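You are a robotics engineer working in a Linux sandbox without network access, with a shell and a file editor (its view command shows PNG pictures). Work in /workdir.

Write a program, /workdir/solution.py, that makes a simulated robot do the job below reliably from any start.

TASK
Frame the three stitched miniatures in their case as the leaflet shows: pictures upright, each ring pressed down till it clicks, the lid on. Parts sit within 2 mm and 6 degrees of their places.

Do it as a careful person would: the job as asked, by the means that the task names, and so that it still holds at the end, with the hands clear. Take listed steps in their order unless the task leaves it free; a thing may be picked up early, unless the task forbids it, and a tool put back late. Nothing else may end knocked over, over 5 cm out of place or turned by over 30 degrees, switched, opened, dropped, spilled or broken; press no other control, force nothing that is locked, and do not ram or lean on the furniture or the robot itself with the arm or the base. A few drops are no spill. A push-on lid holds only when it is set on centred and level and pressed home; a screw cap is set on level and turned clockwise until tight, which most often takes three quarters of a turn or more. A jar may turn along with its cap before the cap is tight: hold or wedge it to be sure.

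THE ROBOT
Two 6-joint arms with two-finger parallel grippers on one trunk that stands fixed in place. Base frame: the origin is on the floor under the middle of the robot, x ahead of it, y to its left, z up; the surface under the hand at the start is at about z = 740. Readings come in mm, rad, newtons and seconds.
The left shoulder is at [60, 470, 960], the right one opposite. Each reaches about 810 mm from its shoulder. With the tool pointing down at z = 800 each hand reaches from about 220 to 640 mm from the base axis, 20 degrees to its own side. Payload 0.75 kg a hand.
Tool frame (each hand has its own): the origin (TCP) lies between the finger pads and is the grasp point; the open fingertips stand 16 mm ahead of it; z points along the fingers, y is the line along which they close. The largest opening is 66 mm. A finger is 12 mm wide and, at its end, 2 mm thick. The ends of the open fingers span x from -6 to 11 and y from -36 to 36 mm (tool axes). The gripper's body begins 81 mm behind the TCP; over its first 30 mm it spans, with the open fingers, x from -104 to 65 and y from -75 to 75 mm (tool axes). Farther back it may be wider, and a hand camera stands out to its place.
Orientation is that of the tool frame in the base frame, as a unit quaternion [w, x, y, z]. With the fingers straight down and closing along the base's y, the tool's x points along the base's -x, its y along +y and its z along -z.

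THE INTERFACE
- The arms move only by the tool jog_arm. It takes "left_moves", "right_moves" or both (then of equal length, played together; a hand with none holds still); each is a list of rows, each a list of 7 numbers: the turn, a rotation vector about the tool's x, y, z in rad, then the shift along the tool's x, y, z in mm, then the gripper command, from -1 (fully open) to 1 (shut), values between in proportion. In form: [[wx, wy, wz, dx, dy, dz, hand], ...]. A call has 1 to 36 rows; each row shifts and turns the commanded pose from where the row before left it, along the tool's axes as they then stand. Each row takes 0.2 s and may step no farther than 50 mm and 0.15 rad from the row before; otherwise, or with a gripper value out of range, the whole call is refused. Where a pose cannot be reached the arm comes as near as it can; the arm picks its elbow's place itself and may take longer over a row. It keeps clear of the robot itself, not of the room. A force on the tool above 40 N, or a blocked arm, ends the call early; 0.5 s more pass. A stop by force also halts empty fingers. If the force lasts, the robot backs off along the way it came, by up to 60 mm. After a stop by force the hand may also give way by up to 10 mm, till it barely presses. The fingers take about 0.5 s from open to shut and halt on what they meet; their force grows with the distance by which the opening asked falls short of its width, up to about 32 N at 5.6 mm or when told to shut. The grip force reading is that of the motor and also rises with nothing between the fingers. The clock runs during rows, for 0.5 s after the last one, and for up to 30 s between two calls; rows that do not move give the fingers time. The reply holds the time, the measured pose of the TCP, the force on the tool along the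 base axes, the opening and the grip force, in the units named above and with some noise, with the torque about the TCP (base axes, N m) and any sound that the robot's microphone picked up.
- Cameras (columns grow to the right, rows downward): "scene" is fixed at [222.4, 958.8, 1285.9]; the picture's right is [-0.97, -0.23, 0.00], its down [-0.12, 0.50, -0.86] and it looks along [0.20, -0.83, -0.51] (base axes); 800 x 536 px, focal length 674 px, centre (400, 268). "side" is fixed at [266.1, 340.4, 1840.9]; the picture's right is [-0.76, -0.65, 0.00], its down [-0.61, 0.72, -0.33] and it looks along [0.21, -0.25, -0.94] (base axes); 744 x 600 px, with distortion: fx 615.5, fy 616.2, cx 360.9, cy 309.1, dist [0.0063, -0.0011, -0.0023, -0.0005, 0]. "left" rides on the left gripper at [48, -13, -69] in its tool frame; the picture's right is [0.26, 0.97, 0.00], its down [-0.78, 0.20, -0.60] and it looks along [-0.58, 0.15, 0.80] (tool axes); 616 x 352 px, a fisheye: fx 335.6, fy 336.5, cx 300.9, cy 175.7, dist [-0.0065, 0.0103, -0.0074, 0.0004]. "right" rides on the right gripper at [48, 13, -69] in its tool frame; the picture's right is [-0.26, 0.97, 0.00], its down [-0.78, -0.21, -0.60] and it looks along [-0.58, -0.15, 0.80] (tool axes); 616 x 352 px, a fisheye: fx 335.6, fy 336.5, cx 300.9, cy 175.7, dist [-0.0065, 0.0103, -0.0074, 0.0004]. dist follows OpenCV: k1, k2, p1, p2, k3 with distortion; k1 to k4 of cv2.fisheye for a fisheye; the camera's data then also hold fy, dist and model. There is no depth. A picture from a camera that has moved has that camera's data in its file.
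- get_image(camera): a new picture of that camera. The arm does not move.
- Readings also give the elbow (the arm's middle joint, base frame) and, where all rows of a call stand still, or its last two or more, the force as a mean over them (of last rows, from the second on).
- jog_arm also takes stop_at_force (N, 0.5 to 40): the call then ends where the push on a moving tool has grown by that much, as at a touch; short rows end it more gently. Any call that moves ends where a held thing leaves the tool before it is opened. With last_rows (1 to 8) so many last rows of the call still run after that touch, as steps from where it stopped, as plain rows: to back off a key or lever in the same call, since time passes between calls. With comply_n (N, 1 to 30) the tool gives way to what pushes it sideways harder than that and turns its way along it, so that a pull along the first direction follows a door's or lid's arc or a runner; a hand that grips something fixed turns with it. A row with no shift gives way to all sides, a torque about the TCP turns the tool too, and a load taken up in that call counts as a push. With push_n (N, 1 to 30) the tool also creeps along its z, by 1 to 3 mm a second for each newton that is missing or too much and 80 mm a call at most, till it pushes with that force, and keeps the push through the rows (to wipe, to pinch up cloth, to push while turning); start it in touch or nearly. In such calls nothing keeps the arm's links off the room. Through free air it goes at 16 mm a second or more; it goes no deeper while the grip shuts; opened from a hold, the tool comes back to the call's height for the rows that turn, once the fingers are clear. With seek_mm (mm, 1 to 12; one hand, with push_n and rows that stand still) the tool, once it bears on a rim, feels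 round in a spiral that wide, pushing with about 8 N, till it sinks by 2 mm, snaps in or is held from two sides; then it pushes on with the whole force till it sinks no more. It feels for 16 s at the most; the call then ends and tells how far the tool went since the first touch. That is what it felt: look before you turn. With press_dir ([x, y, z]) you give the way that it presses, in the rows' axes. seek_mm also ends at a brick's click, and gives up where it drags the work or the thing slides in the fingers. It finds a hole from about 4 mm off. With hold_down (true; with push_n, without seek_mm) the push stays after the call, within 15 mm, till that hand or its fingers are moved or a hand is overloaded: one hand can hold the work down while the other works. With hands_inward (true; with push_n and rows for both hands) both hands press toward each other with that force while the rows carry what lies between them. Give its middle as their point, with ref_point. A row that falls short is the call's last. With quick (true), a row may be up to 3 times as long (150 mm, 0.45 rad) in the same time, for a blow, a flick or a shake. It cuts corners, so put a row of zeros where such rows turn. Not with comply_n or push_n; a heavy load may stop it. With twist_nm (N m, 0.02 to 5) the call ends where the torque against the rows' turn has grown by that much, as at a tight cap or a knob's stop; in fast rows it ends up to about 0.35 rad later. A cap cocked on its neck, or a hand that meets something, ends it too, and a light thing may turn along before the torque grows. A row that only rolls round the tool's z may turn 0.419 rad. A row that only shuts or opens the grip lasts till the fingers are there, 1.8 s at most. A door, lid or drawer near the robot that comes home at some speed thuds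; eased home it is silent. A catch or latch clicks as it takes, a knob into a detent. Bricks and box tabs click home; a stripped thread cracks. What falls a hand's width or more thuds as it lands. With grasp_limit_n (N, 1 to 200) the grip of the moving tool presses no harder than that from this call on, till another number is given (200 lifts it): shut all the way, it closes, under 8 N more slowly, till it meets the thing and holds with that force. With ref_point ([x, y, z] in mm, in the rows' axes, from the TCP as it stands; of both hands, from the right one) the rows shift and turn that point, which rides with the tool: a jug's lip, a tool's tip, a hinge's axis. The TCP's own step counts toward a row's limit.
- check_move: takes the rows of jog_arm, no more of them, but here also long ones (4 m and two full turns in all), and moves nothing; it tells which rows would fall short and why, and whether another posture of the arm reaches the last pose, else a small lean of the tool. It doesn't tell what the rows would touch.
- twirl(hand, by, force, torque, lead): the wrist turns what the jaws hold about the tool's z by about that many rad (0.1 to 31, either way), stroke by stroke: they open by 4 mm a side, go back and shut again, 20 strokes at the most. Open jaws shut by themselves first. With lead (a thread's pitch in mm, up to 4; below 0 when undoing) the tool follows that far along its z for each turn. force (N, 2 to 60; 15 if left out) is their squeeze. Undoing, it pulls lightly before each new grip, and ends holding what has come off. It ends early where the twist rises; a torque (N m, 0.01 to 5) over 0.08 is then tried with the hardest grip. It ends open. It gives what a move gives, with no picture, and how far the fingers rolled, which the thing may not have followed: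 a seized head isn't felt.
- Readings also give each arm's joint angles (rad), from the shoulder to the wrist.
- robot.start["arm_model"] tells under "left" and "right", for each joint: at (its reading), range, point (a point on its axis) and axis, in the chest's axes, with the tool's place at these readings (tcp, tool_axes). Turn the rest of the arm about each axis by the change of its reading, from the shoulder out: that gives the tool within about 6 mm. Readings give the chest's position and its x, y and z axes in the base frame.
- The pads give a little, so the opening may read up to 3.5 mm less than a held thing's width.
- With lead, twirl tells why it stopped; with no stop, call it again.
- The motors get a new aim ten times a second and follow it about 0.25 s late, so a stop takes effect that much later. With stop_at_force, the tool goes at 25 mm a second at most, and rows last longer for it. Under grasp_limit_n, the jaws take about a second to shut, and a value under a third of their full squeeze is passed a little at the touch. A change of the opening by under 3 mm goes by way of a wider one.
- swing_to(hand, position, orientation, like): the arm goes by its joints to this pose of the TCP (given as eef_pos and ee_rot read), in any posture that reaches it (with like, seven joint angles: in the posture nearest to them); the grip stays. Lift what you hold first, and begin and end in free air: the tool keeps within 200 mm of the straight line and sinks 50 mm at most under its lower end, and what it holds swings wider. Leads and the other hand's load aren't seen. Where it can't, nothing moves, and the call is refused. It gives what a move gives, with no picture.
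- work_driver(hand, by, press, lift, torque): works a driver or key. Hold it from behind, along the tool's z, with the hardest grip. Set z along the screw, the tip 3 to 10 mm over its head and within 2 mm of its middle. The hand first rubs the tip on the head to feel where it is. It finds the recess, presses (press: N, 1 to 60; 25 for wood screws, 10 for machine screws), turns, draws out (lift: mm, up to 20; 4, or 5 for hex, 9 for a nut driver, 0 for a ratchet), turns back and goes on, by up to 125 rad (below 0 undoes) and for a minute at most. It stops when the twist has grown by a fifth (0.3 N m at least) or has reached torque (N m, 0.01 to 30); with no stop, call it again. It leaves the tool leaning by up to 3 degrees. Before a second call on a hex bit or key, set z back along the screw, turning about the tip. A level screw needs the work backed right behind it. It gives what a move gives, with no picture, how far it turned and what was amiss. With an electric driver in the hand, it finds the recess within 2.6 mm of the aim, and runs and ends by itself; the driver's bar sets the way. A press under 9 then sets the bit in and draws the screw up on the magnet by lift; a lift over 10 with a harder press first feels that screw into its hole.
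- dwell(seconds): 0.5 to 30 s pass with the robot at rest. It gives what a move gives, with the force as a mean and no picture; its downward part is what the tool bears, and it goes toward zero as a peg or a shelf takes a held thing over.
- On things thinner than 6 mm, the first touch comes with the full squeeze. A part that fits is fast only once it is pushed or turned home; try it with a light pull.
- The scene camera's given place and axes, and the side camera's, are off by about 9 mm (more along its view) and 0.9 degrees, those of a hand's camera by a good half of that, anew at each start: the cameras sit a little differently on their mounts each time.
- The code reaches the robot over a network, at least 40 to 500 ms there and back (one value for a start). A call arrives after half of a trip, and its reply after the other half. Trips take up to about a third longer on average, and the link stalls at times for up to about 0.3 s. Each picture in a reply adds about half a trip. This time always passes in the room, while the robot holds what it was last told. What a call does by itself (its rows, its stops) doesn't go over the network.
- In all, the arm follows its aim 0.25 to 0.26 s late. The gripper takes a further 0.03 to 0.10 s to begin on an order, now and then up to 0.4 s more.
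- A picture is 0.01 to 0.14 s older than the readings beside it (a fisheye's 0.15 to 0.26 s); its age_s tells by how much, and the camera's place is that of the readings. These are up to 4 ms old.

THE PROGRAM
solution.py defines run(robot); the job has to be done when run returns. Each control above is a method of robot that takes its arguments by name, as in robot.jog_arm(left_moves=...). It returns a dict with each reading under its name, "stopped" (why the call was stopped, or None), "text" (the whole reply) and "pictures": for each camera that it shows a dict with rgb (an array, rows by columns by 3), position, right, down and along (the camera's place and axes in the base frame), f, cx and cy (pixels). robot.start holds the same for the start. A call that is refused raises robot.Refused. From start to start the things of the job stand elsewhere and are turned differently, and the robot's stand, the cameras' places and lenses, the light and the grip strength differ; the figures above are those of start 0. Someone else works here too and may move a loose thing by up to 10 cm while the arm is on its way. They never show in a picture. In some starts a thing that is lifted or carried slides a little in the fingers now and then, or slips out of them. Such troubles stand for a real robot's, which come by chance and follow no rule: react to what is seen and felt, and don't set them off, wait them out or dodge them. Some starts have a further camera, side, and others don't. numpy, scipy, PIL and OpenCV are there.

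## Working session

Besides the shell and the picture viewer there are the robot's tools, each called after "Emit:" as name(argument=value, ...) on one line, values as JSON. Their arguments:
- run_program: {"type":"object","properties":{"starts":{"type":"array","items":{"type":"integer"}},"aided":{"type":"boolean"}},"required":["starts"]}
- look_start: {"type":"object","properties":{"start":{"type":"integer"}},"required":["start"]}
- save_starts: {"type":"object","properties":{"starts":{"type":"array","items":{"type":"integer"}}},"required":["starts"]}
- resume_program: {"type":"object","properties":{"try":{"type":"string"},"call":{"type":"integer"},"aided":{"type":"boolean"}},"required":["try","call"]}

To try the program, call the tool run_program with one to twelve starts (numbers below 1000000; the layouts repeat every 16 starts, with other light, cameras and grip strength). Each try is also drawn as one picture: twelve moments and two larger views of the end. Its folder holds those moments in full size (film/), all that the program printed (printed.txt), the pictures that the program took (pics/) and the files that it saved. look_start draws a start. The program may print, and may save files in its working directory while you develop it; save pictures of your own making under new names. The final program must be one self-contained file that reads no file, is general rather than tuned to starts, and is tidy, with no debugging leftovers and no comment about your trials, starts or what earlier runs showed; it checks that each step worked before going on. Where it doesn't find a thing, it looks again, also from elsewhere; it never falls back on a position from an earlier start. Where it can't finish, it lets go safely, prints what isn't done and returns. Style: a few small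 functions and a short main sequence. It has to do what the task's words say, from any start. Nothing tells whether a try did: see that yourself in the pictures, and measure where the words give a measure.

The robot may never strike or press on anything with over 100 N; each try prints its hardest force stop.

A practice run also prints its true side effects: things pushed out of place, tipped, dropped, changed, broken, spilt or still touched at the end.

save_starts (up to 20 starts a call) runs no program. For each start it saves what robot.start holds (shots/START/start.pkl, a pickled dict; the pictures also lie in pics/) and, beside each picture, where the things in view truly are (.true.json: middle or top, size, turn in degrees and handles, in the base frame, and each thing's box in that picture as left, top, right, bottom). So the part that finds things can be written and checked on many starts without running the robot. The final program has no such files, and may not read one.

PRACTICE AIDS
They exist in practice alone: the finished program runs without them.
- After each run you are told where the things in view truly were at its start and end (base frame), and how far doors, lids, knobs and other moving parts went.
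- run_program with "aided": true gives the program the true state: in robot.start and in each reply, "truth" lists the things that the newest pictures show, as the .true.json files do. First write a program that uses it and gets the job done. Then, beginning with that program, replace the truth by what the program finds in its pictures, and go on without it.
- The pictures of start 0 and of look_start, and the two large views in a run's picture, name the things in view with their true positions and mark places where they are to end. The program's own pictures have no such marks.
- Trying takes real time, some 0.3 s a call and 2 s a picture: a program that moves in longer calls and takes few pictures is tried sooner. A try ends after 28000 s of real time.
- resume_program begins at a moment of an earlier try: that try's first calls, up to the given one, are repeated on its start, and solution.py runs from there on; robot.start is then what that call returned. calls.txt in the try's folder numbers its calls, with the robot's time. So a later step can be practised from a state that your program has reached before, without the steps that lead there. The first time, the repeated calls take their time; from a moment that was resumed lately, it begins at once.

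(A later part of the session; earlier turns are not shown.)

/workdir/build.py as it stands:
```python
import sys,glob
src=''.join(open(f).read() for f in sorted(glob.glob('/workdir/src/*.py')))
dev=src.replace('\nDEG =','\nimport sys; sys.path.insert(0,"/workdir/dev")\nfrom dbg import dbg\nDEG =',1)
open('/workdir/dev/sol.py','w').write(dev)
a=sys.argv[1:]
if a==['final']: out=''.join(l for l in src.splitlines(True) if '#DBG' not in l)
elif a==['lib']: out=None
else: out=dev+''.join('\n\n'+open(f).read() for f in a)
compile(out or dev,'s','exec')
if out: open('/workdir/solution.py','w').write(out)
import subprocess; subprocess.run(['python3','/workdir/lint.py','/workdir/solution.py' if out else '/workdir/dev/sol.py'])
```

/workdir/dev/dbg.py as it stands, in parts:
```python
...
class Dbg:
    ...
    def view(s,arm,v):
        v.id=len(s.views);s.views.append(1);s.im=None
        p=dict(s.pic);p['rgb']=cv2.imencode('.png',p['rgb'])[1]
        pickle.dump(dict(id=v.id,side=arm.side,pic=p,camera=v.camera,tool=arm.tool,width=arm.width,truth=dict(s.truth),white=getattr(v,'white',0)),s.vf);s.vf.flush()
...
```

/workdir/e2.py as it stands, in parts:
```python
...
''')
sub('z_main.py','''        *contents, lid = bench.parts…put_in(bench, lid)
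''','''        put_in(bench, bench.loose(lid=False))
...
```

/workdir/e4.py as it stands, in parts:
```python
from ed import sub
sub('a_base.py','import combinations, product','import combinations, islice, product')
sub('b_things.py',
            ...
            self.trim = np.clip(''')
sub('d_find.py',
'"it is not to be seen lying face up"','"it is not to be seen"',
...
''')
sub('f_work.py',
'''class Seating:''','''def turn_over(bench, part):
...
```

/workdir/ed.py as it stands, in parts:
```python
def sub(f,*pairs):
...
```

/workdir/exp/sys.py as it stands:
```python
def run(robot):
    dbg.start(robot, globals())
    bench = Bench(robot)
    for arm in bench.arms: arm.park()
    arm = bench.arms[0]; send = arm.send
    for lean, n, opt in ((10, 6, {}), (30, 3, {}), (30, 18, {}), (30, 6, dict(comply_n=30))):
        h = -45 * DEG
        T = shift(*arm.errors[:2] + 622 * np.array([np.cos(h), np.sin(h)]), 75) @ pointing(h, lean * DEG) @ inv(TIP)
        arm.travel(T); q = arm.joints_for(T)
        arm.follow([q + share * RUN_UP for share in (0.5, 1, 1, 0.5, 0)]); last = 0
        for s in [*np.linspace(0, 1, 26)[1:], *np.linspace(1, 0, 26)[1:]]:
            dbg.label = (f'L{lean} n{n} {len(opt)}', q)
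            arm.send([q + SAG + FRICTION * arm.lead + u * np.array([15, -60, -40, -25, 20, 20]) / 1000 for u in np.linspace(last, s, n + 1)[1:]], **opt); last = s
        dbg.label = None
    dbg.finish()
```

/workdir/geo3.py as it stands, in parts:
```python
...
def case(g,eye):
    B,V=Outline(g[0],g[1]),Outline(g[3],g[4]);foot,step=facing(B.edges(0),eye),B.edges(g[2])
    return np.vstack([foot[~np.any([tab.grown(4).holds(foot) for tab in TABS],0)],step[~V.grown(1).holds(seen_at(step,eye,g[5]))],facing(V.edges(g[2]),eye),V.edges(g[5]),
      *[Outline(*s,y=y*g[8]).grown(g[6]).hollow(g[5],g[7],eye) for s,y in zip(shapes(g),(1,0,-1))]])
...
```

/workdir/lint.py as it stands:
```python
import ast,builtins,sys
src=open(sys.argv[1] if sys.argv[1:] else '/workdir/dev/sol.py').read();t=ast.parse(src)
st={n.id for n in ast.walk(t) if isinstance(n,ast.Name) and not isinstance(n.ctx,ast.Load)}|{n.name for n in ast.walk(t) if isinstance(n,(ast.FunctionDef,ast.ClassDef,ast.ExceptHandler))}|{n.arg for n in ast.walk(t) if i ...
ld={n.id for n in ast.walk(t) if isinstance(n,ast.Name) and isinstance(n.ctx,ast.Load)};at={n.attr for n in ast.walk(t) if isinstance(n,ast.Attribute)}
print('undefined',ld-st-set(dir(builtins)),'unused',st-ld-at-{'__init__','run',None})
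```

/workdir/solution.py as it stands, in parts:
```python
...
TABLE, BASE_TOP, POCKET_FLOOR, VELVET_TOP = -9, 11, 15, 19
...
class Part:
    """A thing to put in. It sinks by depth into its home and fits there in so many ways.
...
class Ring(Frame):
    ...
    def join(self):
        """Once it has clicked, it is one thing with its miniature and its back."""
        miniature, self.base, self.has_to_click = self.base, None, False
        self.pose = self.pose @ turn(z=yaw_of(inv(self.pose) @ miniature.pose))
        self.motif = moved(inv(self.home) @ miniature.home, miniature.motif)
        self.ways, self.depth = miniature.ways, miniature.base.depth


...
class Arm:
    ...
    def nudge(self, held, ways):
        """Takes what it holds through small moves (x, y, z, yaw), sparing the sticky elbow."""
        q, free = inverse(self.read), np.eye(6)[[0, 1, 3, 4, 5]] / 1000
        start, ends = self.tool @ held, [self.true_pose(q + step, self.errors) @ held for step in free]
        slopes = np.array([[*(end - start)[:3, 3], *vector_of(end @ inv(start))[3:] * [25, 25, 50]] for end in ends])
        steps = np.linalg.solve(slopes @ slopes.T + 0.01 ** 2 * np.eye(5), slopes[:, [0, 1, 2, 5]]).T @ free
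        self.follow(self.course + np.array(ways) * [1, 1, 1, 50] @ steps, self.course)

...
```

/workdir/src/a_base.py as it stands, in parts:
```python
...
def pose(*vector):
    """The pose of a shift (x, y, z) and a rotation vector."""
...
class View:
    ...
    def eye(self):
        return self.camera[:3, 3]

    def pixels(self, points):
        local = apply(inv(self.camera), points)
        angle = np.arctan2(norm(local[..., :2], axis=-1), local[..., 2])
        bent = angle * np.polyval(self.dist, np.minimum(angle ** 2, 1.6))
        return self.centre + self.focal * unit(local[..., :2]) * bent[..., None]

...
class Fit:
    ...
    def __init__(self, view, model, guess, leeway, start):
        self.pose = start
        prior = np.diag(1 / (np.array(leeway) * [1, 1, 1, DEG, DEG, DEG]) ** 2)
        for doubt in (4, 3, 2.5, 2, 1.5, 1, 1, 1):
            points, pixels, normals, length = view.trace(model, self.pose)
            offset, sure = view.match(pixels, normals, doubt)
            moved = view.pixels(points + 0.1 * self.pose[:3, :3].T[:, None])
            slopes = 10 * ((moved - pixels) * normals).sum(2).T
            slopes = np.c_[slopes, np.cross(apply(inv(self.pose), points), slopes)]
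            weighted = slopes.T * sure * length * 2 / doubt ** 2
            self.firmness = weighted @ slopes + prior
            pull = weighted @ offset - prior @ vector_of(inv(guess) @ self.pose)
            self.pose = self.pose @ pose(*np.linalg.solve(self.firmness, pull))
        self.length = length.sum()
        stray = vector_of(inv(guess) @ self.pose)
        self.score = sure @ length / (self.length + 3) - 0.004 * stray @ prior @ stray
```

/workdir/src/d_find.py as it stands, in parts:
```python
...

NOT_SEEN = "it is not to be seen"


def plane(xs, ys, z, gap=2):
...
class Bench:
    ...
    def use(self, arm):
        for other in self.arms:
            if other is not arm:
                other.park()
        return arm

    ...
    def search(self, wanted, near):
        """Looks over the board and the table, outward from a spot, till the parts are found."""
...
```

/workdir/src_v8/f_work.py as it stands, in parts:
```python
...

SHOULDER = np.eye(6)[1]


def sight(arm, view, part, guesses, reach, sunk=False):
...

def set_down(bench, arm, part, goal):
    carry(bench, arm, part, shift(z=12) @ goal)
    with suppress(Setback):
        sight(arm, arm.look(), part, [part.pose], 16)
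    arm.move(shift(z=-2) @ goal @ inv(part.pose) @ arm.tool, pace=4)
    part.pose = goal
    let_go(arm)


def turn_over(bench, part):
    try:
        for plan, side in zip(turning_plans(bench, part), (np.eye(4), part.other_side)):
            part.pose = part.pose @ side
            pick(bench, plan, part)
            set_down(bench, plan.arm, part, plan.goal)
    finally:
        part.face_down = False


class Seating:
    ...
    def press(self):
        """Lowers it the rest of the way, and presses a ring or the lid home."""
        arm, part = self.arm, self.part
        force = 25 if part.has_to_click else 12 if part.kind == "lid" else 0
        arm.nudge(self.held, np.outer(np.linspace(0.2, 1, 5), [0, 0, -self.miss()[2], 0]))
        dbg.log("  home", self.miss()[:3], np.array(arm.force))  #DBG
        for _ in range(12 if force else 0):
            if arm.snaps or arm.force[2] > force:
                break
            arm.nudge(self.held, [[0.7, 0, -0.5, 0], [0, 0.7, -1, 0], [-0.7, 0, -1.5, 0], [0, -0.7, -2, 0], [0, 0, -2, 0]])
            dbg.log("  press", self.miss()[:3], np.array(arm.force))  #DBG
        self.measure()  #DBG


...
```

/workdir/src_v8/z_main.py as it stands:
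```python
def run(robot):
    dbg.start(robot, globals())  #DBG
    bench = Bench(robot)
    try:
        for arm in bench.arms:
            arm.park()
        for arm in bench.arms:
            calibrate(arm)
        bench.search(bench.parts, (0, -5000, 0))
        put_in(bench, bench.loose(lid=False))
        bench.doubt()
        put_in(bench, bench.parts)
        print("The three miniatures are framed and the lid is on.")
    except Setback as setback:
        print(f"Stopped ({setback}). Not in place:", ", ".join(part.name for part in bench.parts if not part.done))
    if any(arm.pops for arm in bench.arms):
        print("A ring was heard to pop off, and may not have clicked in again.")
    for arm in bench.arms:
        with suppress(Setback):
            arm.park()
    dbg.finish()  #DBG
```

```bash
cd /workdir; cp -r src src_v9; python3 build.py final; wc solution.py; awk 'length>120{print FNR": "length}' solution.py; grep -n -i -E "dbg|sys\.|truth|open\(|start [0-9]|trial" solution.py; sed -n '/^# -* looking/,/^# -* handling/p' solution.py | sed -n '78,330p'
```

```text
undefined set() unused {'_'}
 1404  8315 66679 solution.py
1288: 123
    for k in range(24):
        kernel = np.zeros((2 * reach + 1,) * 2, np.uint8)
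        way = np.array([np.cos(k * np.pi / 12), np.sin(k * np.pi / 12)]) / 1.5
        cv2.line(kernel, *[np.round(reach + r * way).astype(int) for r in radii], 1)
        sides.append(cv2.dilate(maps[k % 12], kernel, borderValue=0))
    closed = cv2.GaussianBlur(2 * np.mean(sides, 0), (0, 0), reach / 10)
    peaks = (closed == cv2.dilate(closed, np.ones((21, 21)))) & (closed > least) & (ground(grid) < 20)
    return grid[peaks][np.argsort(-closed[peaks])]


def fit_lying(view, part, spot, others):
    """Fits a part that lies near a spot, turned any way."""
    guesses = [rest @ turn(z=yaw) for rest in resting_poses(part, spot, others) for yaw in part.yaws()]
    reach = 2 * round(7 * view.focal[0] / norm(view.eye - spot))
    return view.find(part.edges, guesses, (15, 15, 1.5, 3, 3, 20), reach)


def fallen_pose(views, part, spot):
    """Where two of the views agree that a part lies near a spot, at whatever height and slant."""
    slants = [turn(x, y) for x, y in product(np.arange(-3, 4) / 4, repeat=2) if np.hypot(x, y) < 0.8]
    slants += [turn(z=heading * DEG) @ turn(x=np.pi / 2) for heading in range(0, 360, 15)]
    guesses = [shift(*spot[:2], z) @ slant @ turn(z=yaw)
               for z, slant, yaw in product((4, 16, 28), slants, part.yaws()[::2])]
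    leeway, poses = (30, 30, 15, 10, 10, 20), []
    for view in views:
        rough = view.find(part.edges, filter(view.overlooks, guesses), leeway, 40, 20).pose
        fit = view.find(part.edges, [rough @ turn(z=yaw) for yaw in part.yaws()], leeway, 4)
        if fit.score > part.least_score + 0.1 and view.overlooks(fit.pose) and part.looks_right(view, fit.pose):
            poses.append(fit.pose)
    return next((a for a, b in combinations(poses, 2)
                 if norm([*(a - b) @ [0, 0, part.height / 2, 1], *25 * np.cross(a[:3, 2], b[:3, 2])]) < 3), None)


class Bench:
    """The arms, and what is known of the parts."""

    def __init__(self, robot):
        self.arms, self.parts = [Arm(robot, "left"), Arm(robot, "right")], kit()
        self.jolted = False     # whether a mishap may have shifted what is in the case

    def others(self, part=None):
        return [other for other in self.parts if other is not part and other.pose is not None]

    def placed(self):
        return [part for part in self.parts if part.done]

    def doubt(self):
        """Has the uppermost part in each pocket looked at again."""
        self.jolted = False
        for part in (ring for ring in self.parts if ring.kind == "ring"):
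            while part.base and not part.near_home():
                part = part.base
            part.done = False

    def use(self, arm):
        for other in self.arms:
            if other is not arm:
                other.park()
        return arm

    def nearest_arm(self, spot):
        return min(self.arms, key=lambda arm: arm.bearing(spot)[1])

    def look_at(self, spot, distance, **stance):
        return look_at(self.use(self.nearest_arm(spot)), np.asarray(spot), distance, **stance)

    def follow_case(self):
        """Looks whether the case has been moved, and if so takes the frame of reference along."""
        fit = spot_case(self.look_at((0, 0, VELVET_TOP), 280, lean=5), self.placed())
        yaw = yaw_of(fit.pose)
        if fit.score > 0.45 and norm([*fit.pose[:2, 3], 100 * yaw]) > 3:
            for arm in self.arms:
                arm.errors[:3] = apply(turn(z=-yaw) @ shift(*-fit.pose[:2, 3]), arm.errors[:3])
                arm.errors[3] -= yaw

    def identify(self, view, spot, parts):
        """The parts that may lie at a spot, with their fits; the likeliest comes first."""
        fits = [(fit_lying(view, part, spot, self.others(part)), part) for part in parts]
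        fits = [(fit, part) for fit, part in fits if fit.score > 0.4 and part.looks_right(view, fit.pose)]
        fits.sort(key=lambda pair: -pair[0].score)
        return fits

    def close_view(self, spot, part, **stance):
        return self.look_at(spot, 230 if part.kind == "lid" else 175, lean=4, **stance)

    def examine(self, view, spot, parts):
        """Notes which of the parts a close view shows at a spot."""
        for fit, part in self.identify(view, spot, parts)[:1]:
            if fit.score > (part if fit.pose[2, 3] < 20 else Part).least_score + 0.07:
                part.pose = fit.pose

    def loose(self, lid):
        return [part for part in self.parts if not part.done and (part.kind == "lid") == lid]

    def take_stock(self, view):
        """Notes the parts that a view shows, looking closer where it leaves a doubt."""
        for z, radii, parts in ((44, (6, 12), self.loose(True)), (6, (17, 31), self.loose(False))):
            for spot in round_spots(view, z, radii, 0.88):
                known = [other.pose[:3, 3] + [0, 0, 6] for other in self.others()]
                sight = unit(spot - view.eye)
                if all(part.pose is not None for part in parts) or any(
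                        norm(np.cross(place - view.eye, sight)) < 27 for place in known):
                    continue
                fits = self.identify(view, spot, parts)
                if fits and fits[0][0].score > max([0.5] + [fit.score for fit, _ in fits[1:]]) + 0.1:
                    fits[0][1].pose = fits[0][0].pose
                elif fits and fits[0][0].score > 0.48:
                    self.examine(self.close_view(spot, parts[0]), spot, parts)

    def search(self, wanted, near):
        """Looks over the board and the table, outward from a spot, till the parts are found."""
        for xs, ys, distance, swing in (((-150, 0, 140), range(-440, 441, 176), 270, 0),
                                        ((-235, -105, 25, 155), range(-480, 481, 137), 220, 25)):
            for spot in sorted(product(xs, ys, [0]), key=lambda spot: norm(np.subtract(spot, near))):
                if all(part.pose is not None for part in wanted):
                    return
                with suppress(Setback):
                    view = self.look_at(spot, distance, swing=swing, lean=-6)
                    self.take_stock(view)

    def revisit(self, part, last):
        """Looks for a part where it was last, from up to three sides."""
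        spot, views = apply(last, [0, 0, 6]), []
        for roll in (0, 75, -75):
            views.append(self.close_view(spot, part, roll=roll))
            fit = views[-1].find(part.upper_edges, [last], (5, 5, 4, 5, 5, 6), 16)
            if fit.score > 0.68 and BASE.holds(spot) and part.looks_right(views[-1], fit.pose):
                part.pose = fit.pose
            else:
                self.examine(views[-1], spot, self.loose(part.kind == "lid"))
            if part.pose is not None:
                return
        part.pose = fallen_pose(views, part, spot)

    def find(self, part):
        """Makes sure where a part lies now: where it was, flat elsewhere, or aslant close by.

        A back or a miniature that is not found is looked for by its other side the next time.
        """
        last, part.pose = shift() if part.pose is None else part.pose, None
        around = [shift(*last[:2, 3] + by, BASE_TOP) for by in sorted(product(range(-76, 77, 38), repeat=2), key=norm)]
        for look in (partial(self.revisit, part, last), partial(self.search, [part], last[:3, 3]),
                     *(partial(self.revisit, part, at) for at in around)):
            with suppress(Setback):
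                look()
            if part.pose is not None:
                return
        part.pose, part.face_down = last, part.kind in ("back", "miniature") and not part.face_down
        raise Setback(NOT_SEEN)


# ---------------------------------------------------------------- choosing a grip

Plan = namedtuple("Plan", "cost arm grip goal")
NO_PLAN = Plan(99, None, None, None)
STEADY_BEND = 1.15      # an arm with a straighter elbow stops less exactly


@cache
def grips(part):
    """The tool's poses, in a part's frame, for pinching its sides, and how awkward each is."""
    heading, lean = np.array(list(product(range(0, 360, 15), [*range(-30, 40, 5), *range(40, 53, 3)]))).T * DEG
    poses = [shift(z=part.pinch + 2.3 * abs(np.sin(b))) @ pointing(a, b)
             @ inv(TIP @ shift(1.1 + np.clip(13 * b, -3.5, 3.5))) for a, b in zip(heading, lean)]
    oblong = np.ptp(part.handle.half) * np.sin(heading) ** 2
    if part.handle.power == 2 and not oblong.any():
        askew = 0.3 * (part.kind == "lid") * np.sin(heading) ** 2
    else:
        askew = (4 + 1.6 * oblong) * np.sqrt(abs(np.sin(2 * heading)))
    return np.array(poses), (lean / np.where(lean < 0, 0.4, 0.6)) ** 2 + askew


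def span(part, grip):
    """A part's width between the fingers."""
    return 2 / norm(unit(grip[:2, 1]) / part.handle.half, part.handle.power)


def crowding(tools, width, others):
    """By how much the open hand, in these poses, lacks room."""
    fingers = np.array([[x, side * (width / 2 + out), z] for x in (-2, 10) for side in (-1, 1)
                        for out, z in ((3, 16.4), (9, 16.4), (13, 8), (20, -8))])
    return sum(np.maximum(0.5 - clearance(tools, fingers, others), 0)
               + np.maximum(11 - clearance(tools, BODY, others), 0) / 2)


def best_plan(bench, part, start, goals, limit=20):
    """The arm and the grip that take a part from start to one of the goals most easily."""
    (held, awkward), plans = grips(part), []
    failures = sum(abs(start @ held - tool)[:, :3, :3].max((1, 2)) < 0.3 for tool in part.grips_tried)
    awkward = awkward * (2 if BASE.holds(goals[0][:3, 3]) else 1) + 0.7 * failures
    for arm in bench.arms:
        taking = awkward + arm.strain(start @ held, STEADY_BEND - 0.1)
        can = taking < limit
        for goal in goals if can.any() else ():
            costs = taking[can] + arm.strain(goal @ held[can], STEADY_BEND)
            plans += [Plan(cost, arm, grip, goal) for cost, grip in zip(costs, held[can])]
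    best = NO_PLAN
    for plan in sorted(plans, key=lambda plan: plan.cost):
        if plan.cost >= min(best.cost, limit):
            break
        tools = np.array([start, shift(z=2.5) @ plan.goal]) @ plan.grip
        cost = plan.cost + crowding(tools, span(part, plan.grip), bench.others(part))
        best = min(best, plan._replace(cost=cost), key=lambda plan: plan.cost)
    return best


def turned(at, ways):
    return [at @ turn(z=2 * np.pi * k / ways) for k in range(ways)]


def stopovers(bench, part):
    """Free, level poses in which a part can be put down on its way; the handiest come first."""
    start, home, room = part.pose[:3, 3], part.home[:3, 3], np.vstack([part.underside(), part.underside(9)])

    def detour(spot):
        stretch = max(bench.nearest_arm(end).bearing(spot)[1] for end in (start, home))
        return 4 * max(stretch, 560) + norm(start[:2] - spot) + norm(home[:2] - spot)
    for spot in sorted(product((-185, -165, -87, -40, 20, 85), range(-440, 441, 40)), key=detour):
        for at in turned(shift(*spot), 8):
            heights = ground(apply(at, room), bench.others(part))
            if np.ptp(heights) == 0 and heights[0] <= 0:
                yield shift(z=heights[0]) @ at


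def choose_plan(bench, part):
    """Straight to its home; or to a stopover, for another grip or hand or to clear the case."""
    homes = turned(part.home, min(part.ways, 12))
    plan = best_plan(bench, part, part.pose, homes)
    plan = plan._replace(cost=plan.cost + 6 * bench.jolted)
    for rank, stop in enumerate(stopovers(bench, part)):
        toll = 1.4 + 0.02 * rank
        if toll >= plan.cost:
            break
        first = best_plan(bench, part, part.pose, [stop], plan.cost - toll)
        cost = toll + first.cost + best_plan(bench, part, stop, homes, plan.cost - toll - first.cost).cost
        plan = min(plan, first._replace(cost=cost), key=lambda plan: plan.cost)
    if plan.cost > 15:
        raise Setback("no hand can get at it")
    return plan


def turning_plans(bench, part):
    """Two plans: to stand a part on its edge, then to take it from its other side and lay it down."""
    on_edge, pairs = pose(0, 0, part.outline.half[1], np.pi / 2, 0, 0), []
    for stop in islice((stop for stop in stopovers(bench, part) if MAT.holds(stop[:3, 3])), 120):
        first = best_plan(bench, part, part.pose, turned(stop @ on_edge, 2))
        if first.arm:
            pairs.append((first, best_plan(bench, part, first.goal @ part.other_side, turned(stop, 8))))
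    first, second = min(pairs, key=lambda pair: pair[0].cost + pair[1].cost, default=(NO_PLAN, NO_PLAN))
    if first.cost + second.cost > 20:
        raise Setback("no hand can turn it over")
    return first, second
```

```bash
cd /workdir; python3 - <<'E'
from ed import sub
sub('d_find.py','''            if fit.score > (part if fit.pose[2, 3] < 20 else Part).least_score + 0.07:
''','''            on_other_parts = fit.pose[2, 3] > VELVET_TOP + 1
            if fit.score > (Part.least_score if on_other_parts else part.least_score) + 0.07:
''',
'''    return next((a for a, b in combinations(poses, 2)…< 3), None)
''','''    for a, b in combinations(poses, 2):
        apart, askew = (a - b) @ [0, 0, part.height / 2, 1], np.cross(a[:3, 2], b[:3, 2])
        if np.hypot(norm(apart), 25 * norm(askew)) < 3:
            return a
    return None
''',
'''    def use(self, arm):
''','''    def use(self, arm):
        """Takes the other arm out of its way."""
''')
sub('f_work.py','''            arm.nudge(self.held, [[0.7, 0, -0.5, 0], [0, 0.7, -1, 0], [-0.7, 0, -1.5, 0], [0, -0.7, -2, 0], [0, 0, -2, 0]])
''','''            arm.nudge(self.held, WIGGLE_DOWN)
''','''SHOULDER = np.eye(6)[1]
''','''SHOULDER = np.eye(6)[1]
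WIGGLE_DOWN = [[0.7, 0, -0.5, 0], [0, 0.7, -1, 0], [-0.7, 0, -1.5, 0], [0, -0.7, -2, 0], [0, 0, -2, 0]]
''',
'''def turn_over(bench, part):
''','''def turn_over(bench, part):
    """Rights a part that has landed face down."""
''',
'''def set_down(bench, arm, part, goal):
''','''def set_down(bench, arm, part, goal):
    """Puts a held part down outside the case."""
''')
sub('z_main.py','''bench.search(bench.parts, (0, -5000, 0))
''','''bench.search(bench.parts, near=FAR_RIGHT)
''','''def run(robot):
''','''# ---------------------------------------------------------------- the job

def run(robot):
''','''        print(f"Stopped ({setback}). Not in place:", ", ".join(part.name for part in bench.parts if not part.done))
''','''        missing = ", ".join(part.name for part in bench.parts if not part.done)
        print(f"Stopped ({setback}). Not seen to be in place: {missing}.")
''')
sub('d_find.py','''NOT_SEEN = "it is not to be seen"
''','''NOT_SEEN = "it is not to be seen"
FAR_RIGHT = (0, -5000, 0)       # a search outward from here sweeps the table from right to left
''')
sub('a_base.py','''            moved = view.pixels(''','''            nudged = view.pixels(''','''((moved - pixels)''','''((nudged - pixels)''')
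E
python3 build.py final; awk 'length>120{print FNR": "length}' solution.py; tail -75 solution.py; python3 tplan.py 11 | tail -1; cp solution.py final_a.py; rm -rf src_v9; cp -r src src_v9
```

```text
undefined set() unused {'_'}
    bench.find(part)
    if is_home(bench, part):
        return True
    if bench.jolted and not part.over_case():
        bench.doubt()
        return False
    if part.face_down:
        turn_over(bench, part)
        return False
    plan = choose_plan(bench, part)
    plan.arm.snaps = 0
    pick(bench, plan, part)
    if not BASE.holds(plan.goal[:3, 3]):
        set_down(bench, plan.arm, part, plan.goal)
        part.grips_tried.clear()
        return False
    seat(bench, plan, part)
    part.face_down = part.has_to_click      # a ring looks the same either way up, but clicks only one way
    return lies_right(bench, plan.arm, plan.arm.look(), part) and not part.has_to_click


def recover(bench, part):
    """Lays aside what a hand still holds, frees the hands and looks after the case."""
    bench.jolted |= part.over_case(20)
    for arm in bench.arms:
        with suppress(Setback):
            if arm.opening == 0 and arm.width > 8:
                grip, stops = inv(part.pose) @ arm.tool, np.array([*stopovers(bench, part), part.home])
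                costs = arm.strain(stops @ grip, STEADY_BEND) + 0.02 * np.arange(len(stops))
                costs += np.maximum(11 - clearance(stops @ grip, BODY, bench.others(part)), 0)
                set_down(bench, arm, part, stops[costs.argmin()])
        with suppress(Setback):
            if arm.opening == 0 or (arm.tool @ TIP)[2, 3] < 65 and arm.opening < 66:
                let_go(arm)
    with suppress(Setback):
        bench.follow_case()


def put_in(bench, parts):
    """Works on the first of the parts that is not seen to be home, till all of them are."""
    troubles = {part: [] for part in parts}
    while part := next((part for part in parts if not part.done), None):
        if len(troubles[part]) == 20 or troubles[part].count(NOT_SEEN) == 3:
            raise Setback(f"{part.name}: {troubles[part][-1]}")
        try:
            part.done = advance(bench, part)
            if not part.done:
                troubles[part].append("it does not lie right")
        except Setback as setback:
            troubles[part].append(str(setback))
            recover(bench, part)


# ---------------------------------------------------------------- the job

def run(robot):
    bench = Bench(robot)
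    try:
        for arm in bench.arms:
            arm.park()
        for arm in bench.arms:
            calibrate(arm)
        bench.search(bench.parts, near=FAR_RIGHT)
        put_in(bench, bench.loose(lid=False))
        bench.doubt()
        put_in(bench, bench.parts)
        print("The three miniatures are framed and the lid is on.")
    except Setback as setback:
        missing = ", ".join(part.name for part in bench.parts if not part.done)
        print(f"Stopped ({setback}). Not seen to be in place: {missing}.")
    if any(arm.pops for arm in bench.arms):
        print("A ring was heard to pop off, and may not have clicked in again.")
    for arm in bench.arms:
        with suppress(Setback):
            arm.park()
11 ovb:L25(3.5|0.9,1.6)@-185,200>R20(1.4|1.0,1.0) rob:L0(1.9|1.3,1.2)@-185,200>R10(0.4|1.0,1.1) sqb:L0(1.9|1.3,1.2)@-185,200>R10(0.4|1.0,1.2) pom:R49(11.0|0.9,1.7)@-87,-40>R20(1.1|1.2,1.0) mom:L35(3.0|0.9,1.6)@-185,200>R10(0.4|1.0,1.1) sam:R0(0.0|1.2,1.1) ovr:R20(1.1|1.5,1.0) ror:R10(0.2|2.0,1.1) sqr:R0(0.1|1.3,1.1) lil:R10(0.3|1.4,1.1) 9s
```

Emit:
run_program(starts=[1600,1601,1602,1603,1604,1605,1606,1607,1608,1609,1610,1611])

```text
start 1600: the program ran to its end; ended at 1136 s after 677 calls; force stops 0; side effects: none; picture: runs/030_start1600/film.png
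truly, at the start (base frame, mm): oval frame back middle [384.0, 430.0, 753.0], turned -49.0 degrees; posy miniature middle [518.0, 520.0, 746.0], turned -6.0 degrees; square frame back middle [586.0, 344.0, 753.0], turned 0.0 degrees; sampler miniature middle [465.0, 406.0, 755.0], turned 14.0 degrees; round frame back middle [640.0, 207.0, 753.0], turned 107.0 degrees; moon miniature middle [665.0, 320.0, 755.0], turned -108.0 degrees; case lid middle [574.0, -290.0, 773.0], turned -174.0 degrees; oval frame ring middle [391.0, -325.0, 750.0], turned 30.0 degrees; square frame ring middle [392.0, 59.0, 753.0], turned 15.0 degrees; round frame ring middle [666.0, -182.0, 753.0], turned -4.0 degrees; miniature case middle [500.0, 80.0, 758.0], turned -90.0 degrees; teal project board middle [540.0, 80.0, 747.0], turned -90.0 degrees
truly, at the end (base frame, mm): oval frame back middle [500.0, 148.0, 768.0], turned 91.0 degrees; posy miniature middle [500.0, 148.0, 775.0], turned -88.0 degrees; square frame back middle [500.0, 11.0, 768.0], turned 0.0 degrees; sampler miniature middle [500.0, 11.0, 775.0], turned -180.0 degrees; round frame back middle [500.0, 79.0, 768.0], turned 46.0 degrees; moon miniature middle [500.0, 79.0, 775.0], turned -91.0 degrees; case lid middle [501.0, 79.0, 785.0], turned -90.0 degrees; oval frame ring middle [500.0, 148.0, 776.0], turned 91.0 degrees; square frame ring middle [500.0, 11.0, 776.0], turned 0.0 degrees; round frame ring middle [500.0, 79.0, 776.0], turned 178.0 degrees
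The three miniatures are framed and the lid is on.

start 1601: the program ran to its end; ended at 995 s after 575 calls; force stops 0; side effects: none; picture: runs/030_start1601/film.png
truly, at the start (base frame, mm): oval frame back middle [414.0, 342.0, 749.0], turned -97.0 degrees; posy miniature middle [387.0, 112.0, 755.0], turned 36.0 degrees; square frame back middle [636.0, 146.0, 753.0], turned -89.0 degrees; sampler miniature middle [559.0, 156.0, 755.0], turned -161.0 degrees; round frame back middle [628.0, 239.0, 753.0], turned -23.0 degrees; moon miniature middle [486.0, 174.0, 755.0], turned -3.0 degrees; case lid middle [575.0, -345.0, 773.0], turned 81.0 degrees; oval frame ring middle [452.0, -516.0, 744.0], turned 150.0 degrees; square frame ring middle [388.0, 18.0, 753.0], turned -60.0 degrees; round frame ring middle [431.0, -352.0, 753.0], turned -161.0 degrees; miniature case middle [500.0, -70.0, 758.0], turned -90.0 degrees; teal project board middle [540.0, -70.0, 747.0], turned -90.0 degrees
truly, at the end (base frame, mm): oval frame back middle [501.0, -2.0, 768.0], turned -90.0 degrees; posy miniature middle [502.0, -2.0, 775.0], turned -90.0 degrees; square frame back middle [501.0, -137.0, 768.0], turned 0.0 degrees; sampler miniature middle [501.0, -138.0, 775.0], turned 0.0 degrees; round frame back middle [501.0, -70.0, 768.0], turned 113.0 degrees; moon miniature middle [500.0, -71.0, 775.0], turned -91.0 degrees; case lid middle [501.0, -69.0, 785.0], turned 90.0 degrees; oval frame ring middle [501.0, -2.0, 776.0], turned 89.0 degrees; square frame ring middle [501.0, -137.0, 776.0], turned 0.0 degrees; round frame ring middle [501.0, -70.0, 776.0], turned -69.0 degrees
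The three miniatures are framed and the lid is on.

start 1602: the program ran to its end; ended at 1008 s after 614 calls; force stops 0; side effects: none; picture: runs/030_start1602/film.png
truly, at the start (base frame, mm): oval frame back middle [591.0, 75.0, 753.0], turned 127.0 degrees; posy miniature middle [584.0, -167.0, 755.0], turned 16.0 degrees; square frame back middle [382.0, -10.0, 753.0], turned -3.0 degrees; sampler miniature middle [405.0, -144.0, 755.0], turned 109.0 degrees; round frame back middle [526.0, 293.0, 749.0], turned 43.0 degrees; moon miniature middle [415.0, 155.0, 755.0], turned 68.0 degrees; case lid middle [574.0, -409.0, 773.0], turned 88.0 degrees; oval frame ring middle [430.0, -523.0, 750.0], turned -53.0 degrees; square frame ring middle [369.0, -278.0, 751.0], turned 21.0 degrees; round frame ring middle [475.0, -442.0, 753.0], turned 9.0 degrees; miniature case middle [500.0, -120.0, 758.0], turned -90.0 degrees; teal project board middle [540.0, -120.0, 747.0], turned -90.0 degrees
truly, at the end (base frame, mm): oval frame back middle [501.0, -52.0, 768.0], turned -89.0 degrees; posy miniature middle [501.0, -52.0, 775.0], turned -90.0 degrees; square frame back middle [500.0, -188.0, 768.0], turned 0.0 degrees; sampler miniature middle [500.0, -188.0, 775.0], turned 90.0 degrees; round frame back middle [500.0, -120.0, 768.0], turned -45.0 degrees; moon miniature middle [500.0, -120.0, 775.0], turned -90.0 degrees; case lid middle [501.0, -120.0, 785.0], turned 90.0 degrees; oval frame ring middle [501.0, -52.0, 776.0], turned -90.0 degrees; square frame ring middle [500.0, -188.0, 776.0], turned 90.0 degrees; round frame ring middle [500.0, -120.0, 776.0], turned 158.0 degrees; miniature case middle [501.0, -120.0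, 758.0], turned -90.0 degrees
The three miniatures are framed and the lid is on.

start 1603: the program ran to its end; ended at 944 s after 559 calls; force stops 0; side effects: none; picture: runs/030_start1603/film.png
truly, at the start (base frame, mm): oval frame back middle [620.0, 123.0, 753.0], turned 34.0 degrees; posy miniature middle [595.0, 375.0, 755.0], turned -138.0 degrees; square frame back middle [629.0, 263.0, 753.0], turned 58.0 degrees; sampler miniature middle [378.0, 369.0, 755.0], turned -8.0 degrees; round frame back middle [361.0, 296.0, 750.0], turned -152.0 degrees; moon miniature middle [605.0, 514.0, 746.0], turned -44.0 degrees; case lid middle [582.0, -272.0, 773.0], turned -178.0 degrees; oval frame ring middle [374.0, -72.0, 753.0], turned 164.0 degrees; square frame ring middle [400.0, 92.0, 753.0], turned -119.0 degrees; round frame ring middle [605.0, 28.0, 753.0], turned -118.0 degrees; miniature case middle [500.0, 80.0, 758.0], turned -90.0 degrees; teal project board middle [540.0, 80.0, 747.0], turned -90.0 degrees
truly, at the end (base frame, mm): oval frame back middle [501.0, 147.0, 768.0], turned 89.0 degrees; posy miniature middle [501.0, 147.0, 775.0], turned -91.0 degrees; square frame back middle [501.0, 11.0, 768.0], turned 0.0 degrees; sampler miniature middle [502.0, 10.0, 775.0], turned -179.0 degrees; round frame back middle [501.0, 79.0, 768.0], turned -34.0 degrees; moon miniature middle [501.0, 79.0, 775.0], turned -92.0 degrees; case lid middle [502.0, 79.0, 785.0], turned -90.0 degrees; oval frame ring middle [501.0, 147.0, 776.0], turned 89.0 degrees; square frame ring middle [501.0, 11.0, 776.0], turned -89.0 degrees; round frame ring middle [501.0, 79.0, 776.0], turned -142.0 degrees
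The three miniatures are framed and the lid is on.

start 1604: the program ran to its end; ended at 1144 s after 585 calls; force stops 0; side effects: none; picture: runs/030_start1604/film.png
truly, at the start (base frame, mm): oval frame back middle [381.0, 276.0, 753.0], turned 123.0 degrees; posy miniature middle [617.0, 325.0, 755.0], turned 88.0 degrees; square frame back middle [408.0, 107.0, 753.0], turned 26.0 degrees; sampler miniature middle [613.0, 222.0, 755.0], turned 27.0 degrees; round frame back middle [594.0, 139.0, 753.0], turned 29.0 degrees; moon miniature middle [526.0, 333.0, 755.0], turned -110.0 degrees; case lid middle [597.0, -199.0, 773.0], turned 151.0 degrees; oval frame ring middle [397.0, -235.0, 753.0], turned -109.0 degrees; square frame ring middle [373.0, -112.0, 753.0], turned -153.0 degrees; round frame ring middle [384.0, -315.0, 753.0], turned 2.0 degrees; miniature case middle [500.0, 30.0, 758.0], turned -90.0 degrees; teal project board middle [540.0, 30.0, 747.0], turned -90.0 degrees
truly, at the end (base frame, mm): oval frame back middle [500.0, 99.0, 768.0], turned -90.0 degrees; posy miniature middle [499.0, 99.0, 775.0], turned -89.0 degrees; square frame back middle [501.0, -36.0, 768.0], turned 90.0 degrees; sampler miniature middle [501.0, -36.0, 775.0], turned 0.0 degrees; round frame back middle [500.0, 31.0, 768.0], turned 27.0 degrees; moon miniature middle [500.0, 31.0, 775.0], turned -91.0 degrees; case lid middle [501.0, 32.0, 785.0], turned 90.0 degrees; oval frame ring middle [500.0, 99.0, 776.0], turned -89.0 degrees; square frame ring middle [501.0, -36.0, 776.0], turned 90.0 degrees; round frame ring middle [500.0, 31.0, 776.0], turned -58.0 degrees
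The three miniatures are framed and the lid is on.

start 1605: the program ran to its end; ended at 951 s after 574 calls; force stops 0; side effects: none; picture: runs/030_start1605/film.png
truly, at the start (base frame, mm): oval frame back middle [373.0, 312.0, 752.0], turned 174.0 degrees; posy miniature middle [591.0, 10.0, 755.0], turned -144.0 degrees; square frame back middle [631.0, 354.0, 753.0], turned -14.0 degrees; sampler miniature middle [649.0, 280.0, 755.0], turned -103.0 degrees; round frame back middle [473.0, 299.0, 753.0], turned 143.0 degrees; moon miniature middle [538.0, 429.0, 753.0], turned 116.0 degrees; case lid middle [570.0, -225.0, 773.0], turned -90.0 degrees; oval frame ring middle [666.0, -126.0, 753.0], turned -105.0 degrees; square frame ring middle [371.0, -50.0, 752.0], turned 149.0 degrees; round frame ring middle [464.0, -379.0, 749.0], turned 30.0 degrees; miniature case middle [500.0, 30.0, 758.0], turned -90.0 degrees; teal project board middle [540.0, 30.0, 747.0], turned -90.0 degrees
truly, at the end (base frame, mm): oval frame back middle [501.0, 99.0, 768.0], turned -90.0 degrees; posy miniature middle [501.0, 98.0, 775.0], turned -90.0 degrees; square frame back middle [501.0, -36.0, 768.0], turned -90.0 degrees; sampler miniature middle [502.0, -36.0, 775.0], turned 180.0 degrees; round frame back middle [501.0, 32.0, 768.0], turned 179.0 degrees; moon miniature middle [501.0, 32.0, 775.0], turned -91.0 degrees; case lid middle [502.0, 32.0, 785.0], turned -90.0 degrees; oval frame ring middle [501.0, 99.0, 776.0], turned 91.0 degrees; square frame ring middle [501.0, -36.0, 776.0], turned 90.0 degrees; round frame ring middle [501.0, 32.0, 776.0], turned 151.0 degrees
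The three miniatures are framed and the lid is on.

start 1606: the program ran to its end; ended at 1250 s after 626 calls; force stops 0; side effects: none; picture: runs/030_start1606/film.png
truly, at the start (base frame, mm): oval frame back middle [645.0, 112.0, 753.0], turned 52.0 degrees; posy miniature middle [607.0, 188.0, 755.0], turned -94.0 degrees; square frame back middle [374.0, 149.0, 753.0], turned 177.0 degrees; sampler miniature middle [372.0, 9.0, 755.0], turned -115.0 degrees; round frame back middle [367.0, 338.0, 751.0], turned 27.0 degrees; moon miniature middle [650.0, 266.0, 755.0], turned 7.0 degrees; case lid middle [629.0, -327.0, 773.0], turned 179.0 degrees; oval frame ring middle [394.0, -413.0, 751.0], turned 124.0 degrees; square frame ring middle [393.0, -175.0, 753.0], turned 35.0 degrees; round frame ring middle [431.0, -251.0, 753.0], turned 2.0 degrees; miniature case middle [500.0, -20.0, 758.0], turned -90.0 degrees; teal project board middle [540.0, -20.0, 747.0], turned -90.0 degrees
truly, at the end (base frame, mm): oval frame back middle [500.0, 50.0, 768.0], turned 91.0 degrees; posy miniature middle [500.0, 50.0, 775.0], turned -89.0 degrees; square frame back middle [501.0, -88.0, 768.0], turned 90.0 degrees; sampler miniature middle [501.0, -88.0, 775.0], turned 90.0 degrees; round frame back middle [501.0, -19.0, 768.0], turned 115.0 degrees; moon miniature middle [501.0, -19.0, 775.0], turned -91.0 degrees; case lid middle [501.0, -18.0, 785.0], turned -90.0 degrees; oval frame ring middle [500.0, 50.0, 776.0], turned 89.0 degrees; square frame ring middle [501.0, -88.0, 776.0], turned -90.0 degrees; round frame ring middle [501.0, -19.0, 776.0], turned -90.0 degrees
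The three miniatures are framed and the lid is on.

start 1607: the program ran to its end; ended at 1111 s after 582 calls; force stops 0; side effects: none; picture: runs/030_start1607/film.png
truly, at the start (base frame, mm): oval frame back middle [389.0, 382.0, 750.0], turned -58.0 degrees; posy miniature middle [391.0, 158.0, 755.0], turned 97.0 degrees; square frame back middle [363.0, 297.0, 750.0], turned 178.0 degrees; sampler miniature middle [621.0, 120.0, 755.0], turned -30.0 degrees; round frame back middle [635.0, 348.0, 753.0], turned 70.0 degrees; moon miniature middle [570.0, 453.0, 746.0], turned 41.0 degrees; case lid middle [626.0, -117.0, 773.0], turned -77.0 degrees; oval frame ring middle [388.0, -52.0, 753.0], turned -136.0 degrees; square frame ring middle [492.0, -404.0, 753.0], turned -15.0 degrees; round frame ring middle [500.0, -289.0, 753.0], turned 20.0 degrees; miniature case middle [500.0, -20.0, 758.0], turned -90.0 degrees; teal project board middle [540.0, -20.0, 747.0], turned -90.0 degrees
truly, at the end (base frame, mm): oval frame back middle [501.0, 48.0, 768.0], turned 91.0 degrees; posy miniature middle [501.0, 48.0, 775.0], turned -89.0 degrees; square frame back middle [501.0, -87.0, 768.0], turned 0.0 degrees; sampler miniature middle [502.0, -87.0, 775.0], turned -180.0 degrees; round frame back middle [501.0, -20.0, 768.0], turned 68.0 degrees; moon miniature middle [501.0, -20.0, 775.0], turned -91.0 degrees; case lid middle [502.0, -19.0, 785.0], turned -90.0 degrees; oval frame ring middle [501.0, 48.0, 776.0], turned -89.0 degrees; square frame ring middle [501.0, -87.0, 776.0], turned -90.0 degrees; round frame ring middle [501.0, -20.0, 776.0], turned 111.0 degrees
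The three miniatures are framed and the lid is on.

start 1608: the program ran to its end; ended at 1225 s after 599 calls; force stops 0; side effects: none; picture: runs/030_start1608/film.png
truly, at the start (base frame, mm): oval frame back middle [370.0, 174.0, 751.0], turned 178.0 degrees; posy miniature middle [620.0, 408.0, 755.0], turned -54.0 degrees; square frame back middle [549.0, 310.0, 753.0], turned 140.0 degrees; sampler miniature middle [418.0, 242.0, 755.0], turned 107.0 degrees; round frame back middle [663.0, 130.0, 753.0], turned -136.0 degrees; moon miniature middle [402.0, 419.0, 755.0], turned 61.0 degrees; case lid middle [636.0, -245.0, 773.0], turned 37.0 degrees; oval frame ring middle [426.0, -255.0, 753.0], turned -113.0 degrees; square frame ring middle [367.0, 43.0, 751.0], turned -116.0 degrees; round frame ring middle [602.0, -93.0, 753.0], turned -61.0 degrees; miniature case middle [500.0, 80.0, 758.0], turned -90.0 degrees; teal project board middle [540.0, 80.0, 747.0], turned -90.0 degrees
truly, at the end (base frame, mm): oval frame back middle [501.0, 147.0, 768.0], turned 91.0 degrees; posy miniature middle [502.0, 147.0, 775.0], turned -92.0 degrees; square frame back middle [501.0, 11.0, 768.0], turned 0.0 degrees; sampler miniature middle [501.0, 10.0, 775.0], turned -180.0 degrees; round frame back middle [501.0, 79.0, 768.0], turned 158.0 degrees; moon miniature middle [501.0, 79.0, 775.0], turned -90.0 degrees; case lid middle [501.0, 79.0, 785.0], turned -90.0 degrees; oval frame ring middle [501.0, 147.0, 776.0], turned -94.0 degrees; square frame ring middle [501.0, 11.0, 776.0], turned -90.0 degrees; round frame ring middle [501.0, 79.0, 776.0], turned 127.0 degrees
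The three miniatures are framed and the lid is on.

start 1609: the program ran to its end; ended at 1183 s after 537 calls; force stops 0; side effects: none; picture: runs/030_start1609/film.png
truly, at the start (base frame, mm): oval frame back middle [590.0, 342.0, 753.0], turned 101.0 degrees; posy miniature middle [398.0, 197.0, 755.0], turned -116.0 degrees; square frame back middle [360.0, 366.0, 750.0], turned 170.0 degrees; sampler miniature middle [586.0, -32.0, 755.0], turned 142.0 degrees; round frame back middle [400.0, 22.0, 753.0], turned -102.0 degrees; moon miniature middle [568.0, 474.0, 746.0], turned 126.0 degrees; case lid middle [596.0, -308.0, 773.0], turned 89.0 degrees; oval frame ring middle [389.0, -56.0, 753.0], turned 7.0 degrees; square frame ring middle [597.0, 78.0, 753.0], turned 173.0 degrees; round frame ring middle [465.0, -325.0, 753.0], turned 117.0 degrees; miniature case middle [500.0, 30.0, 758.0], turned -90.0 degrees; teal project board middle [540.0, 30.0, 747.0], turned -90.0 degrees
truly, at the end (base frame, mm): oval frame back middle [501.0, 100.0, 768.0], turned 90.0 degrees; posy miniature middle [501.0, 100.0, 775.0], turned -90.0 degrees; square frame back middle [501.0, -36.0, 768.0], turned -90.0 degrees; sampler miniature middle [501.0, -36.0, 775.0], turned 180.0 degrees; round frame back middle [501.0, 32.0, 768.0], turned -44.0 degrees; moon miniature middle [501.0, 32.0, 775.0], turned -91.0 degrees; case lid middle [501.0, 31.0, 785.0], turned 90.0 degrees; oval frame ring middle [501.0, 100.0, 776.0], turned 90.0 degrees; square frame ring middle [501.0, -36.0, 776.0], turned 90.0 degrees; round frame ring middle [501.0, 32.0, 776.0], turned -123.0 degrees
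The three miniatures are framed and the lid is on.

start 1610: the program ran to its end; ended at 1253 s after 723 calls; force stops 0; side effects: none; picture: runs/030_start1610/film.png
truly, at the start (base frame, mm): oval frame back middle [574.0, 246.0, 753.0], turned -78.0 degrees; posy miniature middle [372.0, 103.0, 755.0], turned 109.0 degrees; square frame back middle [512.0, 140.0, 753.0], turned -111.0 degrees; sampler miniature middle [639.0, 182.0, 755.0], turned -81.0 degrees; round frame back middle [310.0, 405.0, 744.0], turned 136.0 degrees; moon miniature middle [403.0, 217.0, 755.0], turned 102.0 degrees; case lid middle [570.0, -275.0, 773.0], turned -90.0 degrees; oval frame ring middle [414.0, -419.0, 751.0], turned -174.0 degrees; square frame ring middle [385.0, -119.0, 753.0], turned -95.0 degrees; round frame ring middle [406.0, -212.0, 753.0], turned 5.0 degrees; miniature case middle [500.0, -20.0, 758.0], turned -90.0 degrees; teal project board middle [540.0, -20.0, 747.0], turned -90.0 degrees
truly, at the end (base frame, mm): oval frame back middle [502.0, 48.0, 768.0], turned -90.0 degrees; posy miniature middle [502.0, 48.0, 775.0], turned -90.0 degrees; square frame back middle [502.0, -88.0, 768.0], turned 90.0 degrees; sampler miniature middle [502.0, -88.0, 775.0], turned 0.0 degrees; round frame back middle [501.0, -20.0, 768.0], turned 22.0 degrees; moon miniature middle [501.0, -19.0, 775.0], turned -92.0 degrees; case lid middle [502.0, -19.0, 785.0], turned -90.0 degrees; oval frame ring middle [502.0, 48.0, 776.0], turned -90.0 degrees; square frame ring middle [502.0, -88.0, 776.0], turned 90.0 degrees; round frame ring middle [501.0, -20.0, 776.0], turned -115.0 degrees
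The three miniatures are framed and the lid is on.

start 1611: the program ran to its end; ended at 971 s after 536 calls; force stops 0; side effects: none; picture: runs/030_start1611/film.png
truly, at the start (base frame, mm): oval frame back middle [672.0, 297.0, 744.0], turned -168.0 degrees; posy miniature middle [701.0, -134.0, 755.0], turned 157.0 degrees; square frame back middle [545.0, 231.0, 751.0], turned 141.0 degrees; sampler miniature middle [463.0, -127.0, 755.0], turned -128.0 degrees; round frame back middle [431.0, 102.0, 753.0], turned 61.0 degrees; moon miniature middle [671.0, 173.0, 755.0], turned -18.0 degrees; case lid middle [561.0, -388.0, 773.0], turned -20.0 degrees; oval frame ring middle [598.0, -518.0, 753.0], turned 94.0 degrees; square frame ring middle [411.0, -48.0, 750.0], turned 170.0 degrees; round frame ring middle [401.0, -618.0, 744.0], turned -151.0 degrees; miniature case middle [550.0, -170.0, 758.0], turned -90.0 degrees; teal project board middle [590.0, -170.0, 747.0], turned -90.0 degrees
truly, at the end (base frame, mm): oval frame back middle [552.0, -101.0, 768.0], turned 91.0 degrees; posy miniature middle [552.0, -101.0, 775.0], turned -91.0 degrees; square frame back middle [552.0, -238.0, 768.0], turned 90.0 degrees; sampler miniature middle [552.0, -238.0, 775.0], turned 180.0 degrees; round frame back middle [551.0, -169.0, 768.0], turned 30.0 degrees; moon miniature middle [551.0, -169.0, 775.0], turned -89.0 degrees; case lid middle [552.0, -169.0, 785.0], turned -90.0 degrees; oval frame ring middle [552.0, -101.0, 776.0], turned 89.0 degrees; square frame ring middle [552.0, -238.0, 776.0], turned 90.0 degrees; round frame ring middle [551.0, -169.0, 776.0], turned -151.0 degrees; miniature case middle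 [551.0, -169.0, 758.0], turned -90.0 degrees
The three miniatures are framed and the lid is on.
```

```bash
cd /workdir; ls; cmp solution.py final_a.py && echo same; wc -l solution.py; ls runs | tail -20
```

```text
__pycache__
ba.py
build.py
dev
e1.py
e2.py
e3.py
e4.py
ed.py
exp
exp6.py
final_a.py
fing.py
fric.py
geo.py
geo2.py
geo3.py
geo4.py
geo5.py
hdr.py
lg.sh
lint.py
mont.py
pics
runs
shots
solution.py
src
src_v1
src_v2
src_v3
src_v4
src_v5
src_v6
src_v7
src_v8
src_v9
st.py
start0
t.py
t1.py
t10.py
t11.py
t12.py
t2.py
t3.py
t4.py
t5.py
t6.py
t7.py
t8.py
t9.py
tips.py
tplan.py
v
same
1416 solution.py
028_start92
028_start93
028_start95
028_start96
029_start64
029_start67
029_start70
029_start75
030_start1600
030_start1601
030_start1602
030_start1603
030_start1604
030_start1605
030_start1606
030_start1607
030_start1608
030_start1609
030_start1610
030_start1611
```

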